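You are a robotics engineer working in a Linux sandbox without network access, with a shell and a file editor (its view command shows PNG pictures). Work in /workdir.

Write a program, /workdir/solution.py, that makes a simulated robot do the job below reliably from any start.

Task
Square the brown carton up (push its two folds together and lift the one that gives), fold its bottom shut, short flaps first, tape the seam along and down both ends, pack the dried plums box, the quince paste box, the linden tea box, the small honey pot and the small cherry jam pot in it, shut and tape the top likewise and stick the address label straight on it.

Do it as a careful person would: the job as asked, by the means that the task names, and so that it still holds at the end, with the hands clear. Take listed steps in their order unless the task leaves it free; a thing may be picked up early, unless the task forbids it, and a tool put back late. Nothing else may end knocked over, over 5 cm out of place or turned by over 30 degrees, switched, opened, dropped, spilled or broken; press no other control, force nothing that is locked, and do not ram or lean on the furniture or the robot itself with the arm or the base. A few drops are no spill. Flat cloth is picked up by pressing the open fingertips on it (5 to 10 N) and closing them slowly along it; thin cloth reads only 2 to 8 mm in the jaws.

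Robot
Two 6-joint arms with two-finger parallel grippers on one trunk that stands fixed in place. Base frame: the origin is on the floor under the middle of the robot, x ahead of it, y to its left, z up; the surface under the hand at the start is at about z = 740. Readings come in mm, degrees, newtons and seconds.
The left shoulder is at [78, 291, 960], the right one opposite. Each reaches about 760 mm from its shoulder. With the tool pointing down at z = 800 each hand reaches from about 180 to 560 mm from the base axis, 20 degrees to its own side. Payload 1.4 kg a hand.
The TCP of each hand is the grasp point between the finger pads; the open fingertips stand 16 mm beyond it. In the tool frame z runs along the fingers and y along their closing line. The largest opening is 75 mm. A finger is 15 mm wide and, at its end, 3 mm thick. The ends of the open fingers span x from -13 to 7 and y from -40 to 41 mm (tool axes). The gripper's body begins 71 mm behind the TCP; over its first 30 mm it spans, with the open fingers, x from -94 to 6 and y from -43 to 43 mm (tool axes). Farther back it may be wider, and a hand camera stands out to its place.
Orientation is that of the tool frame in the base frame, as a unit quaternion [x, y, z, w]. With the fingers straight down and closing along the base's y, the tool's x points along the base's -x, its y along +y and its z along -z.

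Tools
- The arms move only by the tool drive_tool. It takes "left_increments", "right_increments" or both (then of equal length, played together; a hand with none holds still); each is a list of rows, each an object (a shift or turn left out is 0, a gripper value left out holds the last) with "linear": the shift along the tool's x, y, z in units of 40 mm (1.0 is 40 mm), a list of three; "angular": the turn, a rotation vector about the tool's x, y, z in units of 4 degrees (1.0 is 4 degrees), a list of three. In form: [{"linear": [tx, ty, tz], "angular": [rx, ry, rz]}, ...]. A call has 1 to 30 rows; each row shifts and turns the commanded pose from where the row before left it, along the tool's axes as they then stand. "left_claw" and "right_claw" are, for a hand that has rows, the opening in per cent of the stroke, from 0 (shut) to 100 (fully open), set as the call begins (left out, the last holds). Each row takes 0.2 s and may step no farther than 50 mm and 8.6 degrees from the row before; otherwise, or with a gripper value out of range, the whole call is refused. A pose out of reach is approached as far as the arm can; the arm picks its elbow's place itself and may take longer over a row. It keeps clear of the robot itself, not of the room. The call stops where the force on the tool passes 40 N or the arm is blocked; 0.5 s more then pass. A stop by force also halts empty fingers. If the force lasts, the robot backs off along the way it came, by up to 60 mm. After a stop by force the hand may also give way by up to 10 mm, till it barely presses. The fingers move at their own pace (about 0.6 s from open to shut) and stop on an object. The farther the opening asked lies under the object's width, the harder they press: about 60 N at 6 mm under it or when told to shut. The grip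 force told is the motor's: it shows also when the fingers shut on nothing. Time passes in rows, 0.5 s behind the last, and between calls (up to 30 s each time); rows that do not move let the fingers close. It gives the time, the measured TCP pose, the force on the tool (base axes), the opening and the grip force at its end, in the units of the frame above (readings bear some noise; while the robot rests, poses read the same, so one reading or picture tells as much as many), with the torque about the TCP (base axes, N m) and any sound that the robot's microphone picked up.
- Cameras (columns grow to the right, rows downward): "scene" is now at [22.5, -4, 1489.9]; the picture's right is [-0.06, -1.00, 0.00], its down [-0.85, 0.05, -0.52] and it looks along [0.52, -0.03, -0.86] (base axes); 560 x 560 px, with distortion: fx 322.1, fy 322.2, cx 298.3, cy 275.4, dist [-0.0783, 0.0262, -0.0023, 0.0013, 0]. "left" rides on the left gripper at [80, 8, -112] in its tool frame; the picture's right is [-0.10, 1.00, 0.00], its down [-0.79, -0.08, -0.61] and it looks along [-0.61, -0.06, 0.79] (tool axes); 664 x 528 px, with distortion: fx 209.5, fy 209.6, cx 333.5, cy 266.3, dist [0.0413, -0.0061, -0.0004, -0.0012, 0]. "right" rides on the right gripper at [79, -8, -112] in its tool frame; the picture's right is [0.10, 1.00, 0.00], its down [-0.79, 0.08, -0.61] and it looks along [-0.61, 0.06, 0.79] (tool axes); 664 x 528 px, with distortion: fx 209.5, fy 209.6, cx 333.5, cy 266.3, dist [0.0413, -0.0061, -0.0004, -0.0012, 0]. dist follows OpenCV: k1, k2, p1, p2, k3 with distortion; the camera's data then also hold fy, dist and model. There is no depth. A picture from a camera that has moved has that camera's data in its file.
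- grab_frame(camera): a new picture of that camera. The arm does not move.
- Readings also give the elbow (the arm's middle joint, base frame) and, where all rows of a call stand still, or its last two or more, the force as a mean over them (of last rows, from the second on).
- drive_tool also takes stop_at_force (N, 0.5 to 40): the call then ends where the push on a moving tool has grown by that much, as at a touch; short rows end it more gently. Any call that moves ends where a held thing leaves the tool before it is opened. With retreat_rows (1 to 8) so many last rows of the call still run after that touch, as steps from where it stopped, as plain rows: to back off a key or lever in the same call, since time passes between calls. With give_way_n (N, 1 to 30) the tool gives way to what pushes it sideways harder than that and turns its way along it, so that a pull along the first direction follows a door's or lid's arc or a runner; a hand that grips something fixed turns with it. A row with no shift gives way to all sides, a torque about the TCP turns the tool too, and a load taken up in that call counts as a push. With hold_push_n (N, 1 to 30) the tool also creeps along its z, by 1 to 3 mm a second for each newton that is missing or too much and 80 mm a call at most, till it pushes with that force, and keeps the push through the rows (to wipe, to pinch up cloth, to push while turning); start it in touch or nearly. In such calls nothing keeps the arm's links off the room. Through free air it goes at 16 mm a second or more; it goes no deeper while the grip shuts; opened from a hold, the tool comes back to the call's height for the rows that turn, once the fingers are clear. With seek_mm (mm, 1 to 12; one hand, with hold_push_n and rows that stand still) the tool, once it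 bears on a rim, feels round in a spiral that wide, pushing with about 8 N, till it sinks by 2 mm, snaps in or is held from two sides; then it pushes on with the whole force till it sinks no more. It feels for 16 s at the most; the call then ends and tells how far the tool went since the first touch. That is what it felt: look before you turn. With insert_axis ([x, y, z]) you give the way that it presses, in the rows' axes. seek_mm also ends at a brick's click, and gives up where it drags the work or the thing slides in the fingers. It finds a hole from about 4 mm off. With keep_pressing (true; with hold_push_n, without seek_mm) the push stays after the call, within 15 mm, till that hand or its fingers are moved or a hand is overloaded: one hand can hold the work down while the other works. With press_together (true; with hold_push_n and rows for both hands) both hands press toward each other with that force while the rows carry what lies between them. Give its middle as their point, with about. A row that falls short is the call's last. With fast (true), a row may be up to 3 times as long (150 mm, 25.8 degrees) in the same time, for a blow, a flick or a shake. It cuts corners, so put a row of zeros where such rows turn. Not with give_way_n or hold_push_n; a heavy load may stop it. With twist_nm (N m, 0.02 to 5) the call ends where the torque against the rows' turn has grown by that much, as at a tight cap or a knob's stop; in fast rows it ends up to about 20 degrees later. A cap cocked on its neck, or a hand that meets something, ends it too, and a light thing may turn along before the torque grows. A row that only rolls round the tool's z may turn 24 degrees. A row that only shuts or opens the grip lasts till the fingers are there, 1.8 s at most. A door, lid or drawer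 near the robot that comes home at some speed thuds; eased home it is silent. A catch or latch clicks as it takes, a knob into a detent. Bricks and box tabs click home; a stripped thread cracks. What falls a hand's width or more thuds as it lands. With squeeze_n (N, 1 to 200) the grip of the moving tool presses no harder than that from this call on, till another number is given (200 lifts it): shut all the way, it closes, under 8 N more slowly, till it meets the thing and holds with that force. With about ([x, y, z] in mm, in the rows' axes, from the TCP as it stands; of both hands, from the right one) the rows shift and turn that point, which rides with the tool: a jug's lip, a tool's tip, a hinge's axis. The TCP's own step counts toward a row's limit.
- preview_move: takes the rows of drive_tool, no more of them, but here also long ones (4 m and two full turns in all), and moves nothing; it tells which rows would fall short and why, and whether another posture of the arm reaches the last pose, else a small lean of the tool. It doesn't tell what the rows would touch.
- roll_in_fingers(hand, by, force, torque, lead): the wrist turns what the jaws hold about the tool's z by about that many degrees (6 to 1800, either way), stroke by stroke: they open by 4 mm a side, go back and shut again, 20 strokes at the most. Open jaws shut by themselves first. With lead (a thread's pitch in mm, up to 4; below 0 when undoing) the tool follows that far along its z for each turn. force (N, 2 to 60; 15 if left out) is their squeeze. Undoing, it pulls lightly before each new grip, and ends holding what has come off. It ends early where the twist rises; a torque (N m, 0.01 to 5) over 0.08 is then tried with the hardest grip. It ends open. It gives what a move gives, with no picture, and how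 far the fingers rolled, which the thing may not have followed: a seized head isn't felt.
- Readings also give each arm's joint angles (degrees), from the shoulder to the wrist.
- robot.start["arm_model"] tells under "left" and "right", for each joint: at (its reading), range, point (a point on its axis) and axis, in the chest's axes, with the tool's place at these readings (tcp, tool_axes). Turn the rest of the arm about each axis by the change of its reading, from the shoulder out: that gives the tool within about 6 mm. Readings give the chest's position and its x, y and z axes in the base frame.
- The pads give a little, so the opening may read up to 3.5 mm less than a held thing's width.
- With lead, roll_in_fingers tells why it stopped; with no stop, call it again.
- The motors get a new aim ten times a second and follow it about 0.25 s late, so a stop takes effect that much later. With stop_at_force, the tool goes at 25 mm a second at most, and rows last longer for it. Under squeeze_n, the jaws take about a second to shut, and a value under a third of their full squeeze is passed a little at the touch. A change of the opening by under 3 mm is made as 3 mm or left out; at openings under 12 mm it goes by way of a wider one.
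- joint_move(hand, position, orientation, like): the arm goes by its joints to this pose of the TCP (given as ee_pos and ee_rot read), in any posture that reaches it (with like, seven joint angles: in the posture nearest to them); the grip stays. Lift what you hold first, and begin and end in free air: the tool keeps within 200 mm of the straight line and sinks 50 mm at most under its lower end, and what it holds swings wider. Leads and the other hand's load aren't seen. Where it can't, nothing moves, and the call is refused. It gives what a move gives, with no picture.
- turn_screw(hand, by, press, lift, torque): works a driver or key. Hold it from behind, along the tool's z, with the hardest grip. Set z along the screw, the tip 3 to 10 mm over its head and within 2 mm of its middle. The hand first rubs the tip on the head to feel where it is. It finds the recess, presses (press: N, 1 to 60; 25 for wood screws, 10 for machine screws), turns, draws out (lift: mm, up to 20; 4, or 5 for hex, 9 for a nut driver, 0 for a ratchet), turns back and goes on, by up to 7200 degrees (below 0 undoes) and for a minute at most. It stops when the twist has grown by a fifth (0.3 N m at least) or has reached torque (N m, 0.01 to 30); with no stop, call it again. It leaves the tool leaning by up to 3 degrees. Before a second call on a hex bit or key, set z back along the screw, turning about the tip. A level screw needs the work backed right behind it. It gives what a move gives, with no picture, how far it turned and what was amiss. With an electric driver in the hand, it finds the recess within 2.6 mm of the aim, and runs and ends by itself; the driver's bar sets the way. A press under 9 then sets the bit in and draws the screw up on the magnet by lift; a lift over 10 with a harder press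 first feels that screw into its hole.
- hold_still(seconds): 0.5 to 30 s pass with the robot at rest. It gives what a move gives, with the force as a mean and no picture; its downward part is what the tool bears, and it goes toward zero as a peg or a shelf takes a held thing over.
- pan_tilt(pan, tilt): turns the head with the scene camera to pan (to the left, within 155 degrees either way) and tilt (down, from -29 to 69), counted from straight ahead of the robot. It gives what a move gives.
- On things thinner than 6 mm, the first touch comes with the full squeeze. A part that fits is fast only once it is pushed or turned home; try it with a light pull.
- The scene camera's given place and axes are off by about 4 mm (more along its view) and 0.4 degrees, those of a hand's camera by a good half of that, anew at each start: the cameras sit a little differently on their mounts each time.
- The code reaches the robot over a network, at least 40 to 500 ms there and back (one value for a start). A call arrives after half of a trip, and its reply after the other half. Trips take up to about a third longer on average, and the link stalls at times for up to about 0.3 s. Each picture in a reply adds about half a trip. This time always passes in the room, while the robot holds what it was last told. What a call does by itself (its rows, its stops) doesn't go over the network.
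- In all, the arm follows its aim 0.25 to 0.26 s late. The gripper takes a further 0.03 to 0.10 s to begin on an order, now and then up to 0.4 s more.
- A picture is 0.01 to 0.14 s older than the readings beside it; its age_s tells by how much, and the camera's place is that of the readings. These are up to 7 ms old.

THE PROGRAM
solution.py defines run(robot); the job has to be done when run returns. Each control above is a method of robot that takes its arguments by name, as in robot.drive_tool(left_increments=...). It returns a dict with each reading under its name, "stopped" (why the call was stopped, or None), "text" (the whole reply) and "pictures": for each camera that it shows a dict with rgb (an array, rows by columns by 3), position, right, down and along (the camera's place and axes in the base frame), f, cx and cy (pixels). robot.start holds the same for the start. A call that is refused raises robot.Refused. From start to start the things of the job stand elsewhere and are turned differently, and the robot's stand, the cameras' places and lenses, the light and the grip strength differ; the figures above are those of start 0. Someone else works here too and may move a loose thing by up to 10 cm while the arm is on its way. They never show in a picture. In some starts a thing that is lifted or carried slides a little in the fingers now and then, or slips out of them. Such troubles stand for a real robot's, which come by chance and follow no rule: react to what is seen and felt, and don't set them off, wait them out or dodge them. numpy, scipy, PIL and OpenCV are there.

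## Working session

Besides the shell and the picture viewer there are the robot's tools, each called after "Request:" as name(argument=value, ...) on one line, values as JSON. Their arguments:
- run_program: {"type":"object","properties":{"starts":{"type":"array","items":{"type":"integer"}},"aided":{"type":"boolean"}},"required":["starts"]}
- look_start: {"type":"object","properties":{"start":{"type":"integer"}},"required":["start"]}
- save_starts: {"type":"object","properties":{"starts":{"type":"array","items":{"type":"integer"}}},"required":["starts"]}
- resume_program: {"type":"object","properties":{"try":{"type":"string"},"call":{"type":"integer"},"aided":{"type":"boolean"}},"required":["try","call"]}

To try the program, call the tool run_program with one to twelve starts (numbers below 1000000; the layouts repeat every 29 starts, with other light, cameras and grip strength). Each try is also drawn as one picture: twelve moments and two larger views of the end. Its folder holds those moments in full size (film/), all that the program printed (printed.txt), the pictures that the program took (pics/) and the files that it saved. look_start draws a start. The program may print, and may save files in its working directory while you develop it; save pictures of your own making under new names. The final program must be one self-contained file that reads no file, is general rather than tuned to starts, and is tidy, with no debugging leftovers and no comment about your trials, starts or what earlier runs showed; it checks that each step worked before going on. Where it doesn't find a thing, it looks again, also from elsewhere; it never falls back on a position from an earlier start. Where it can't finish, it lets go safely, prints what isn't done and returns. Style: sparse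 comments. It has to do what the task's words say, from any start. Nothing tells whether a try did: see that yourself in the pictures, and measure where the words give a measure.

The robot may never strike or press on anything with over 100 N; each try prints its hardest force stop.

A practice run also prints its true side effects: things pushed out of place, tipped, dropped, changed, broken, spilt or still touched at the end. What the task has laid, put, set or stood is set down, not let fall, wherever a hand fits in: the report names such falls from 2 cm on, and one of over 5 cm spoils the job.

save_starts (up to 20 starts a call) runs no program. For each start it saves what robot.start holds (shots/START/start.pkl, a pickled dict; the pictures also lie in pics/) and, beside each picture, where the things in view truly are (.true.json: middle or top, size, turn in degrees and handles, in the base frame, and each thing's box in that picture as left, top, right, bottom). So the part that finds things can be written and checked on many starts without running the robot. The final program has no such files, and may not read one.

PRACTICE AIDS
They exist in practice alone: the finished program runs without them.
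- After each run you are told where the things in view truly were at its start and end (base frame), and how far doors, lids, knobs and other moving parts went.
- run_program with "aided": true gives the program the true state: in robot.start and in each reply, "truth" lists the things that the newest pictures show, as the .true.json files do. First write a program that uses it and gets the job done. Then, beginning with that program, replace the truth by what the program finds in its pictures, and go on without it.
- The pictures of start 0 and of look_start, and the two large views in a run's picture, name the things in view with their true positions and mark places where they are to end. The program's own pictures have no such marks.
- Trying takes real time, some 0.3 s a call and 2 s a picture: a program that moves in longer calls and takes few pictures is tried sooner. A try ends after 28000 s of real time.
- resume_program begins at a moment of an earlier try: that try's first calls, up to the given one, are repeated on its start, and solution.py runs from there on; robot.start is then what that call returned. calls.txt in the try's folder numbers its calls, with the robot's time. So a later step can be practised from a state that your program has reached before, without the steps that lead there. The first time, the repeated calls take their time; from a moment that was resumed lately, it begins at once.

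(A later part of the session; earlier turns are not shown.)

```bash
cd /workdir && wc -l src/*.py dev/*.py && tail -n 120 runs/088_start12/log.txt
```

```text
   356 src/a_core.py
   182 src/b_motion.py
    58 src/c_carton.py
   220 src/d_view.py
   313 src/e_eyes.py
   134 src/f_plan.py
   210 src/g_hands.py
   230 src/h_folding.py
   217 src/i_taping.py
   230 src/j_job.py
    71 dev/calfit.py
    17 dev/calmodel.py
    43 dev/calmodel2.py
    11 dev/cam.py
    83 dev/dry.py
    61 dev/ds.py
   135 dev/harness.py
    37 dev/kin.py
     6 dev/lay.py
    37 dev/layouts.py
    41 dev/lib0.py
    13 dev/mark.py
    16 dev/mont.py
    28 dev/old.py
    13 dev/ov.py
     9 dev/plot.py
    18 dev/psearch.py
     7 dev/q.py
     7 dev/q2.py
   381 dev/rig.py
   143 dev/rig0.py
    20 dev/s1.py
    18 dev/s2.py
    17 dev/s3.py
    22 dev/spy.py
    98 dev/steps.py
     3 dev/sub.py
    12 dev/summ.py
     8 dev/ts2.py
    28 dev/tsearch.py
    16 dev/view.py
     5 dev/vs2.py
    35 dev/vsearch.py
  3609 total
  442   832   gun in hand [ 0.3  0.1 -0.5 -0.2 -2.9  0.4] roller [-1.2  1.5 10. ]
  451   844      (-129,0,3) (-124,-2,6) (-122,-2,7) (-122,-2,7)
  451   844   felt [0.8 0.  0. ]
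  455   850      (-121,3,15)R (-121,3,24) (-121,3,34)R (-122,3,40)
  456   852      (-128,-1,46)
  459   856      (-132,-3,61) (-117,-1,64) (-100,-1,69)
  464   862      (-101,-1,69) (-102,-2,68) (-102,-2,68) (-103,-2,67) (-103,-1,65)
  469   870      (-89,2,64)R (-65,1,63)R (-43,1,63)R (-24,0,63)R (-5,1,63)R
  479   891      (20,3,63)R (31,2,63) (49,2,63)R (65,1,63)R (82,2,63)R (102,6,64)R
  480   892      (103,4,66)
  480   892   felt [0.  0.  2.3]
  487   906      (104,2,70)
  490   911      (127,-5,66) (134,-2,51) (131,-1,40)
  495   916      (131,-3,41) (127,-0,41) (124,-0,42) (123,-0,41) (123,0,41)
  500   922      (123,0,40)R (123,4,26)R (123,4,19) (122,4,12) (122,4,9)
  502   925      (123,3,8) (126,2,6)
  504   928      (140,4,7) (154,1,8)
  508   939   tape (np.float64(5.0), np.float64(-62.0)) True 14 False
  508   939   put tape gun [ 364.4 -523.2   21.4]
   TEXT 510 heard: snap
  518   970 MARK 13 tape the bottom
  521   975   box [ 493.1 -142.5  133.4] [90, 91, 86, 91] expected [ 493.8 -141.4  133.6] [90, 90, 90, 90]
  521   975    truth  [491.0, -141.0] 132 
  522   977 MARK 14 turn the carton over
  523   977   box [ 493.5 -143.   133.6] [90, 91, 86, 91] expected [ 493.1 -142.5  133.4] [90, 91, 86, 91]
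  523   977    truth  [491.0, -141.0] 132 
  540  1014   drag [ 493.5 -143.   133.6] [440.   0. 130.]
  545  1024   box [441.7  -4.1 128.2] [90, 91, 86, 91] expected [440.   0. 130.] [90, 91, 86, 91]
  545  1024    truth  [443.0, -4.0] 128 
  545  1024   ready room 11
  563  1071 MARK 14 turn the carton over
  569  1084   box [422.8  -2.8  65.3] [1, -1, -1, 0] expected [420.    0.   66.2] [0, 0, 0, 0]
  569  1084    truth  
  570  1086 MARK 15 pack the dried plums box
  571  1086   box [422.9  -2.7  65.3] [1, -1, -1, 0] expected [422.8  -2.8  65.3] [1, -1, -1, 0]
  571  1086    truth  
  571  1086   ready room 12
  571  1086   see dried plums box [443.3 349.8  30.5] err [-0.7 -0.2  0.5]
  576  1094   confirm dried plums box moved [-0.6  3.  -0.1] err [-1.3  2.8  0.4]
  582  1105   grip left 51.3
  597  1139 MARK 15 pack the dried plums box
  601  1149   box [422.8  -3.   65.4] [0, 0, 0, 0] expected [422.9  -2.7  65.3] [1, -1, -1, 0]
  601  1149    truth  
  602  1151 MARK 16 pack the linden tea box
  603  1151   box [422.8  -3.2  65.4] [1, 0, 0, 0] expected [422.8  -3.   65.4] [0, 0, 0, 0]
  603  1151    truth  
  603  1151   ready room 13
  603  1151   see linden tea box [529.6 434.7   4.2] err [-0.4 -0.3  0.2]
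  612  1164   confirm linden tea box moved [-0.6  2.5 -0.3] err [-1.   2.1 -0. ]
  620  1178   grip left 48.7
  634  1209 MARK 16 pack the linden tea box
  638  1218   box [423.   -2.9  65.4] [1, 0, -1, 0] expected [422.8  -3.2  65.4] [1, 0, 0, 0]
  638  1218    truth  
  639  1220 MARK 17 pack the honey pot
  640  1220   box [422.9  -3.   65.3] [1, 0, -1, 0] expected [423.   -2.9  65.4] [1, 0, -1, 0]
  640  1220    truth  
  640  1220   ready room 11
  640  1220   see honey pot [ 366.5 -620.3    0.2] err [ 1.5 -1.3  0. ]
  646  1229   confirm honey pot moved [-3.1 -0.8  0. ] err [-1.7 -2.1  0. ]
  653  1241   grip right 51.3
  669  1275 MARK 17 pack the honey pot
  672  1281   box [422.8  -3.   65.5] [1, 0, -1, 0] expected [422.9  -3.   65.3] [1, 0, -1, 0]
  672  1281    truth  
  673  1283 MARK 18 pack the cherry jam pot
  674  1283   box [422.9  -2.8  65.3] [1, -1, -1, 0] expected [422.8  -3.   65.5] [1, 0, -1, 0]
  674  1283    truth  
  674  1283   ready room 11
  674  1283   see cherry jam pot [ 319.4 -439.8 -180. ] err [ 1.4 -0.8  0. ]
  680  1291   confirm cherry jam pot moved [-2.5  1.4  0. ] err [-1.1  0.7  0. ]
  684  1300   grip right 51.6
  696  1328 MARK 18 pack the cherry jam pot
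  699  1334   box [423.   -2.6  65.3] [1, -1, -1, 0] expected [422.9  -2.8  65.3] [1, -1, -1, 0]
  699  1334    truth  
  700  1336 MARK 19 pack the quince paste box
  701  1336   box [422.8  -2.7  65.3] [1, -1, 0, 0] expected [423.   -2.6  65.3] [1, -1, -1, 0]
  701  1336    truth  
  701  1336   ready room 10
  701  1336   see quince paste box [357.  418.8 174.3] err [ 0.  -1.2  0.3]
  708  1345   confirm quince paste box moved [-0.4  1.5 -0.3] err [-0.4  0.4 -0. ]
  713  1355   grip left 46.7
  728  1388 MARK 19 pack the quince paste box
  732  1397   box [423.   -2.9  65.4] [1, 0, -1, 0] expected [422.8  -2.7  65.3] [1, -1, 0, 0]
  732  1397    truth  
  733  1399 MARK 20 fold the short flaps of the top
  734  1399   box [422.9  -2.8  65.2] [1, 0, 0, 0] expected [423.   -2.9  65.4] [1, 0, -1, 0]
  734  1399    truth  
  734  1399   ready room 15
  749  1442       r fold_short:183<attempt:192 [406. -58. 836.] err [11. 14. 16.  4. -3.  1.] lag 61
  752  1450 MARK 20 fold the short flaps of the top
  759  1467   box [423.3  -2.4  65.1] [73, 78, 0, 0] expected [422.9  -2.8  65.2] [78, 78, 0, 0]
  759  1467    truth  
  760  1469 MARK 21 fold a long flap of the top
  761  1469   box [423.4  -2.3  65. ] [73, 78, 0, 0] expected [423.3  -2.4  65.1] [73, 78, 0, 0]
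  761  1469    truth  
  761  1469   carry [423.4  -2.3  65. ] [ 500. -100.   92.]
  771  1490   grip left 2.6
  776  1502       l release:64<carry:188<ready:207<fold_long:205<att [429. -85. 914.] err [  7.  -5. -17.   1.  -1.   0.] lag 18
  777  1504       l park:114<locate:235<see_box:258<ready:208<fold_l [431. -86. 945.] err [  8.  -6. -11.   0.  -2.   0.] lag 7
  781  1514   box [498.4 -99.9  92.9] [72, 60, 0, 0] expected [ 500. -100.   92.] [73, 78, 0, 0]
  781  1514    truth  
  781  1514   ready room 9
  792  1533   grip left 2.6
  811  1579 MARK 21 fold a long flap of the top
  815  1588   box [ 496.8 -101.5   92.3] [86, 86, 33, 0] expected [498.4 -99.9  92.9] [86, 86, 40, 0]
  815  1588    truth  
  816  1590 MARK 22 fold the other long flap of the top
  817  1590   box [ 496.8 -101.6   92.6] [87, 86, 33, 0] expected [ 496.8 -101.5   92.3] [86, 86, 33, 0]
  817  1590    truth  
  817  1590   ready room 9
  828  1612   grip left 2.6
  834  1628 MARK 22 fold the other long flap of the top
  838  1636   box [ 499.3 -104.4   91.8] [86, 86, 33, 44] expected [ 496.8 -101.6   92.6] [86, 86, 33, 40]
  838  1636    truth  
  839  1638 MARK 23 tape the top
  840  1638   box [ 499.3 -104.5   92. ] [87, 87, 34, 55] expected [ 499.3 -104.4   91.8] [86, 86, 33, 44]
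  840  1638    truth  
  840  1638   carry [ 499.3 -104.5   92. ] [ 490. -135.  132.]
  854  1664 TROUBLE Trouble('the fingers have missed the flap') pinch:169<carry:184<ready:207<tape_up:162<attempt:192
  857  1664    truth snap [ 500.4 -127.8   86.5] z 792.2 skew -0 [86.3, 86.0, 37.0, 39.8]
  857  1664 END GAVE UP at tape the top
```

```bash
cd /workdir && cat src/a_core.py
```

```text
import itertools
from contextlib import contextmanager, suppress
from functools import lru_cache

import cv2
import numpy as np
from scipy import ndimage
from scipy.spatial.transform import Rotation, Slerp

TABLE = 740.0
X, Y, Z = np.eye(3)
SIDES = ('left', 'right')
SIGN = {'left': 1, 'right': -1}
JOINTS = [0, 1, 3, 4, 5, 6]
STIFFNESS = np.array([80., 80, 80, 10, 10, 10])          # N m per radian
UPPER_ARM, FOREARM, HAND_LINK, ELBOW_KINK = 264., 252.2, 74., 13.76
WRIST = np.array([-44., 0, -166.3])                      # where the last two joint axes meet, in the tool frame
DEADBAND = np.array([.22, .9, .72, .7, .8, .58])         # degrees that friction holds a joint back
MOST_BIAS = np.array([2., 2.5, 2.5, 7, 7, 6])
MOST_LEAD = 11                                           # degrees; beyond it a resting arm counts as blocked
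LINK_BALLS = 17


class Trouble(Exception):
    pass


# ---------------------------------------------------------------- geometry

def unit(v):
    return np.asarray(v, float) / np.linalg.norm(v)


def turn(axis, degrees):
    x, y, z = unit(axis)
    cross, angle = np.array([[0, -z, y], [z, 0, -x], [-y, x, 0]]), np.radians(degrees)[..., None, None]
    return np.eye(3) + np.sin(angle) * cross + (1 - np.cos(angle)) * (cross @ cross)


def frame(place=(0, 0, 0), axes=np.eye(3)):
    pose = np.zeros((*np.broadcast_shapes(np.shape(place)[:-1], axes.shape[:-2]), 4, 4))
    pose[..., :3, :3], pose[..., :3, 3], pose[..., 3, 3] = axes, place, 1
    return pose


def xyz(x, y, z):
    return np.stack(np.broadcast_arrays(x, y, z), -1).astype(float)


def ways(*choices):
    """All combinations, as one array for each list of choices."""
    return np.array(list(itertools.product(*choices)), float).T


def apply(pose, points):
    return np.asarray(points, float) @ pose[:3, :3].T + pose[:3, 3]


def inverse(pose):
    return frame(-pose[:3, :3].T @ pose[:3, 3], pose[:3, :3].T)


def nudge(pose, step):
    """The pose shifted by step[:3] mm and turned in place by step[3:] degrees, in base axes."""
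    return frame(pose[:3, 3] + step[:3], cv2.Rodrigues(np.radians(step[3:]))[0] @ pose[:3, :3])


def gap(a, b):
    """The step that nudges pose a to pose b."""
    spin = Rotation.from_matrix(b[:3, :3] @ a[:3, :3].T).as_rotvec(degrees=True)
    return np.r_[b[:3, 3] - a[:3, 3], spin]


def pointing(along, closing):
    """Tool axes with the fingers along one direction, closing along another."""
    z = unit(along)
    y = unit(closing - z * (z @ closing))
    return np.c_[np.cross(y, z), y, z]


def line(a, b, mm=10., degrees=None):
    step = gap(a, b)
    count = max(1, np.linalg.norm(step[:3]) / mm, np.linalg.norm(step[3:]) / (degrees or min(7, mm / 3)))
    return [nudge(a, step * t) for t in np.linspace(0, 1, int(np.ceil(count)) + 1)[1:]]


def route(poses, mm=10., degrees=None):
    return [p for a, b in zip(poses, poses[1:]) for p in line(a, b, mm, degrees)]


def wrap(degrees, period=360.):
    return (degrees + period / 2) % period - period / 2


def heading(v):
    return np.degrees(np.arctan2(v[1], v[0]))


def level(degrees):
    return xyz(np.cos(np.radians(degrees)), np.sin(np.radians(degrees)), 0)


def stand(x, y, yaw, z=TABLE):
    return frame(xyz(x, y, z), turn(Z, yaw))


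def spot(pose):
    return np.array([*pose[:2, 3], heading(pose[:3, 0])])


def grid(*axes):
    return np.stack(np.meshgrid(*axes, indexing='ij'), -1).astype(float).squeeze()


DOWN = pointing(-Z, Y)
TIP = np.array([-1., 0, 15])


def tip_at(place, axes, point=TIP):
    return frame(place, axes) @ frame(-np.asarray(point, float))


def back(pose, mm):
    return pose @ frame(np.multiply.outer(mm, -Z))


def lifted(pose, mm):
    return frame(np.multiply.outer(mm, Z)) @ pose


# ---------------------------------------------------------------- arms

class Arm:
    """One arm. Poses and joint angles are true ones unless they are called read or sent."""

    def __init__(self, start, side):
        model = start['arm_model'][side]
        chest = frame(start['chest position'], Rotation.from_matrix(np.array(start['chest axes']).T).as_matrix())
        self.side = side
        self.zero = np.array(model['at'])[JOINTS]
        self.limits = np.array(model['range'])[JOINTS] + [2, -2]
        self.limits[2, 0] = 22
        self.points = apply(chest, np.array(model['point'])[JOINTS])
        self.axes = np.array([unit(chest[:3, :3] @ a) for a in np.array(model['axis'])[JOINTS]])
        self.tool = chest @ frame(model['tcp'], Rotation.from_matrix(np.array(model['tool_axes']).T).as_matrix())
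        self.offset, self.base = np.zeros(6), np.eye(4)      # the calibration
        self.hold(None)
        self.read(start)
        self.asked = self.width
        self.lens = inverse(self.read_pose) @ camera_pose(start['pictures'][side])
        self.reset()

    def hold(self, thing, grasp=np.eye(4)):
        """Notes what the hand holds; grasp is the tool's pose in the thing's frame."""
        self.thing, self.grasp, self.weight, self.middle, self.load = thing, grasp, 0., np.zeros(3), np.zeros((0, 4))
        if thing:
            self.weight, self.middle, self.load = thing.weight, apply(inverse(grasp), thing.middle), filling(moved(inverse(grasp), thing.body))

    @contextmanager
    def as_if(self, thing=None, grasp=None, **state):
        saved = dict(vars(self))
        if thing:
            self.hold(thing, grasp)
        vars(self).update(state)
        try:
            yield
        finally:
            vars(self).update(saved)

    def read(self, reply):
        self.read_pose = frame(reply[self.side + '_ee_pos'], Rotation.from_quat(reply[self.side + '_ee_rot']).as_matrix())
        self.read_q = np.array(reply[self.side + '_joint angles'])[JOINTS]
        self.width = reply[self.side + '_gripper_width']

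    def reset(self):
        self.sent, self.sent_q = self.read_pose, self.read_q
        self.aim, self.rub, self.lead, self.bias = self.q, np.zeros(6), np.zeros(6), np.zeros(6)
        self.anchored = False

    @property
    def q(self):
        return self.read_q + self.slack(self.read_q)

    @property
    def pose(self):
        return self.forward(self.q) @ inverse(self.nominal(self.read_q)) @ self.read_pose

    @property
    def goal(self):
        return self.forward(self.aim)

    def links(self, q):
        """Tool pose, joint places and joint axes for one or many sets of joint angles."""
        angles = np.radians(np.asarray(q) - self.zero)
        pose = np.broadcast_to(self.base, (*angles.shape[:-1], 4, 4)).copy()
        axes, place, points, directions = pose[..., :3, :3], pose[..., :3, 3], [], []
        for point, axis, angle in zip(self.points, self.axes, np.moveaxis(angles, -1, 0)):
            points.append(axes @ point + place)
            directions.append(axes @ axis)
            cross, angle = np.cross(np.eye(3), axis), angle[..., None, None]
            axes[:] = axes @ (np.eye(3) + np.sin(angle) * cross + (1 - np.cos(angle)) * (cross @ cross))
            place[:] = points[-1] - axes @ point
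        return pose @ self.tool, np.stack(points, -2), np.stack(directions, -2)

    def forward(self, q):
        return self.links(q)[0]

    def nominal(self, q):
        return inverse(self.base) @ self.forward(q)

    def slack(self, q):
        """How far the joints truly stand from their readings: their offsets, and the play and flex under the hand's weight."""
        pose, points, directions = self.links(q)
        middle = pose[..., None, :3, 3] + pose[..., None, :3, :3] @ [-35, 0, -120]
        torque = (np.cross(middle - points, -Z * .012) * directions).sum(-1)
        return self.offset + .18 * np.tanh(5 * torque) + 1.5 * torque / STIFFNESS

    def balls(self, q):
        """The room that hand, load and arm take, for each row of joint angles."""
        poses, points, directions = self.links(np.reshape(q, (-1, 6)))
        hand = np.vstack([hand_balls(self.width), self.load])
        centres = hand[:, :3] @ poses[:, :3, :3].transpose(0, 2, 1) + poses[:, None, :3, 3]
        wrist = poses[:, :3, 3] + poses[:, :3, :3] @ WRIST
        shoulder, elbow, knuckle = points[:, 1], points[:, 2], points[:, 3]
        side = directions[:, 1] * np.sign(np.cross(Z, wrist - points[:, 0])[:, None] @ directions[:, 1, :, None])[:, 0]
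        kink = elbow + (knuckle - elbow) * .056 + np.cross(knuckle - elbow, side) * .231
        motor = np.cross(wrist - knuckle, side) / HAND_LINK * 60
        bones = ((shoulder - Z * 40, elbow, 7), (kink, knuckle, 7), (knuckle + motor * .35, wrist + motor, 3))
        centres = np.concatenate([*[np.linspace(a, b, n, axis=1) for a, b, n in bones], centres], 1)
        radii = np.r_[np.repeat([42., 38, 35], [7, 7, 3]), hand[:, 3]]
        return np.concatenate([centres, np.broadcast_to(radii[:, None], (len(poses), len(radii), 1))], -1)

    def jacobian(self, q, point=(0, 0, 0)):
        pose, points, directions = self.links(q)
        point = apply(pose, point)
        return pose, np.vstack([np.cross(directions, point - points).T, directions.T])

    def joints(self, poses):
        """Joint angles for many poses, and how many degrees each pose is from the nearest limit."""
        poses = inverse(self.base) @ np.asarray(poses)
        axes = poses[..., :3, :3]
        wrist = poses[..., :3, 3] + axes @ WRIST - self.points[0] * [1, 1, 0]
        pan = np.arctan2(wrist[..., 1], wrist[..., 0])
        out = np.stack([np.cos(pan), np.sin(pan), 0 * pan], -1)
        side = np.cross(Z, out)
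        along = axes[..., 2]
        dip = np.arctan2(-along[..., 2], (along * out).sum(-1))
        reach = np.hypot(wrist[..., 0], wrist[..., 1]) - 20 - HAND_LINK * np.cos(dip)
        rise = wrist[..., 2] - self.points[1, 2] + HAND_LINK * np.sin(dip)
        span = np.hypot(reach, rise)
        bend = np.arccos(np.clip((span ** 2 - UPPER_ARM ** 2 - FOREARM ** 2) / (2 * UPPER_ARM * FOREARM), -1, 1))
        shoulder = np.arctan2(reach, rise) - np.arctan2(FOREARM * np.sin(bend), UPPER_ARM + FOREARM * np.cos(bend))
        below = -out * np.sin(dip)[..., None] - Z * np.cos(dip)[..., None]
        roll = np.arctan2(-(below * axes[..., 1]).sum(-1), (below * axes[..., 0]).sum(-1))
        sway = np.arcsin(np.clip((along * side).sum(-1), -1, 1))
        mirror = -SIGN[self.side]
        q = np.degrees(np.stack([pan * mirror, shoulder, bend, dip - shoulder - bend, -sway * mirror, roll * mirror], -1))
        q = wrap(q + [0, 0, ELBOW_KINK, 90 - ELBOW_KINK, 90, 0])
        read = q - self.offset
        return q, np.minimum(read - self.limits[:, 0], self.limits[:, 1] - read).min(-1)

    def solve(self, poses):
        """Joint angles for a pose or a path, or None where any of it is out of reach."""
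        q, room = self.joints(poses)
        return q if room.min() >= 0 else None

    def give(self, q, force, point=(0, 0, 0)):
        """How far the command has to lead the joints to exert a force (and a torque, in N mm) at a point of the tool."""
        return np.degrees(self.jacobian(q, point)[1][:len(force)].T @ force / 1000 / STIFFNESS)

    def correct(self, point=None, normal=None, gain=.7):
        """Adds the joints' error to the command, except for what a surface that the point bears on accounts for."""
        error = self.aim - self.q
        if normal is not None:
            lever = normal @ self.jacobian(self.q, point)[1][:3]
            error = error - lever / STIFFNESS * (lever @ error) / (lever @ (lever / STIFFNESS))
        self.bias = np.clip(self.bias + gain * error, -MOST_BIAS, MOST_BIAS)

    def rows(self, path, leads):
        """Rows for a joint path; the command runs ahead of each joint by its friction."""
        rows = []
        for q, lead in zip(path, leads):
            self.rub = np.clip(self.rub + (q - self.aim) / .15, -1, 1)
            self.aim, self.lead = q, lead
            if self.weight:
                lead = lead + self.give(q, Z * self.weight, self.middle)
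            low, high = (self.limits + [-1.5, 1.5]).T
            self.sent_q = np.clip(q - self.slack(q) + lead + self.bias + self.rub * (DEADBAND + .15 * np.abs(lead)), low, high)
            steps = []
            for pose in line(self.sent, self.nominal(self.sent_q), 48, 8.4):
                step = gap(self.sent, pose).reshape(2, 3) @ self.sent[:3, :3]
                steps.append({'linear': (step[0] / 40).tolist(), 'angular': (step[1] / 4).tolist()})
                self.sent = pose
            rows.append(steps)
        return rows


def camera_pose(picture):
    axes = np.c_[picture['right'], picture['down'], picture['along']]
    return frame(picture['position'], Rotation.from_matrix(axes).as_matrix())


# ---------------------------------------------------------------- room taken by the arms

def chain(a, b, radius, count):
    return np.c_[np.linspace(a, b, count), np.broadcast_to(radius, count)]


@lru_cache(maxsize=64)
def hand_balls(width):
    """The hand as balls (x, y, z, radius) in the tool frame."""
    parts = [chain([-44, 0, -105], [-44, 0, -185], 32, 4),
             chain([0, 0, -125], [70, 0, -122], 10, 5), chain([83, 0, -118], [83, 0, -118], 24, 1)]
    for y in (-30, -10, 10, 30):
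        parts.append(chain([-7, y, -78], [-81, y, -78], 15, 5))
    parts += [chain([x, -38, -69], [x, 38, -69], 5, 5) for x in (2, -90)]
    for z, back, thick in ((13, -9, 3), (4, -14, 6), (-7, -23, 9), (-20, -35, 12), (-36, -57, 17), (-54, -94, 23)):
        r = thick / 2
        for side in (-1, 1):
            y = side * (width / 2 + r)
            parts.append(chain([6 - r, y, z], [back + r, y, z], r, 3 + (z < -30) + (z < -50)))
    return np.vstack(parts)


def box_distance(balls, pose, half):
    reach = np.abs((balls[..., :3] - pose[:3, 3]) @ pose[:3, :3]) - half
    return np.linalg.norm(np.maximum(reach, 0), axis=-1) + np.minimum(reach.max(-1), 0) - balls[..., 3]


def ball_distance(a, b):
    between = np.linalg.norm(a[..., :, None, :3] - b[..., None, :, :3], axis=-1) - a[..., :, None, 3] - b[..., None, :, 3]
    return between.min((-1, -2))


def block(pose, size):
    return pose, np.asarray(size, float) / 2


def cuboid(low, high):
    return block(frame(np.add(low, high) / 2), np.subtract(high, low))


def moved(pose, blocks):
    return [(pose @ place, half) for place, half in blocks]


def filling(blocks):
    balls = []
    for pose, half in blocks:
        radius = half.min()
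        centres = ways(*[np.linspace(radius - h, h - radius, int(np.ceil(1.3 * (h / radius - 1.2))) + 1) for h in half]).T
        balls.append(np.c_[apply(pose, centres), np.full(len(centres), radius + 2)])
    return np.vstack(balls)


BODY = [block(frame([31, 0, 872]), [208, 830, 40]), block(frame([-37, 0, 1200]), [90, 90, 700])]
```

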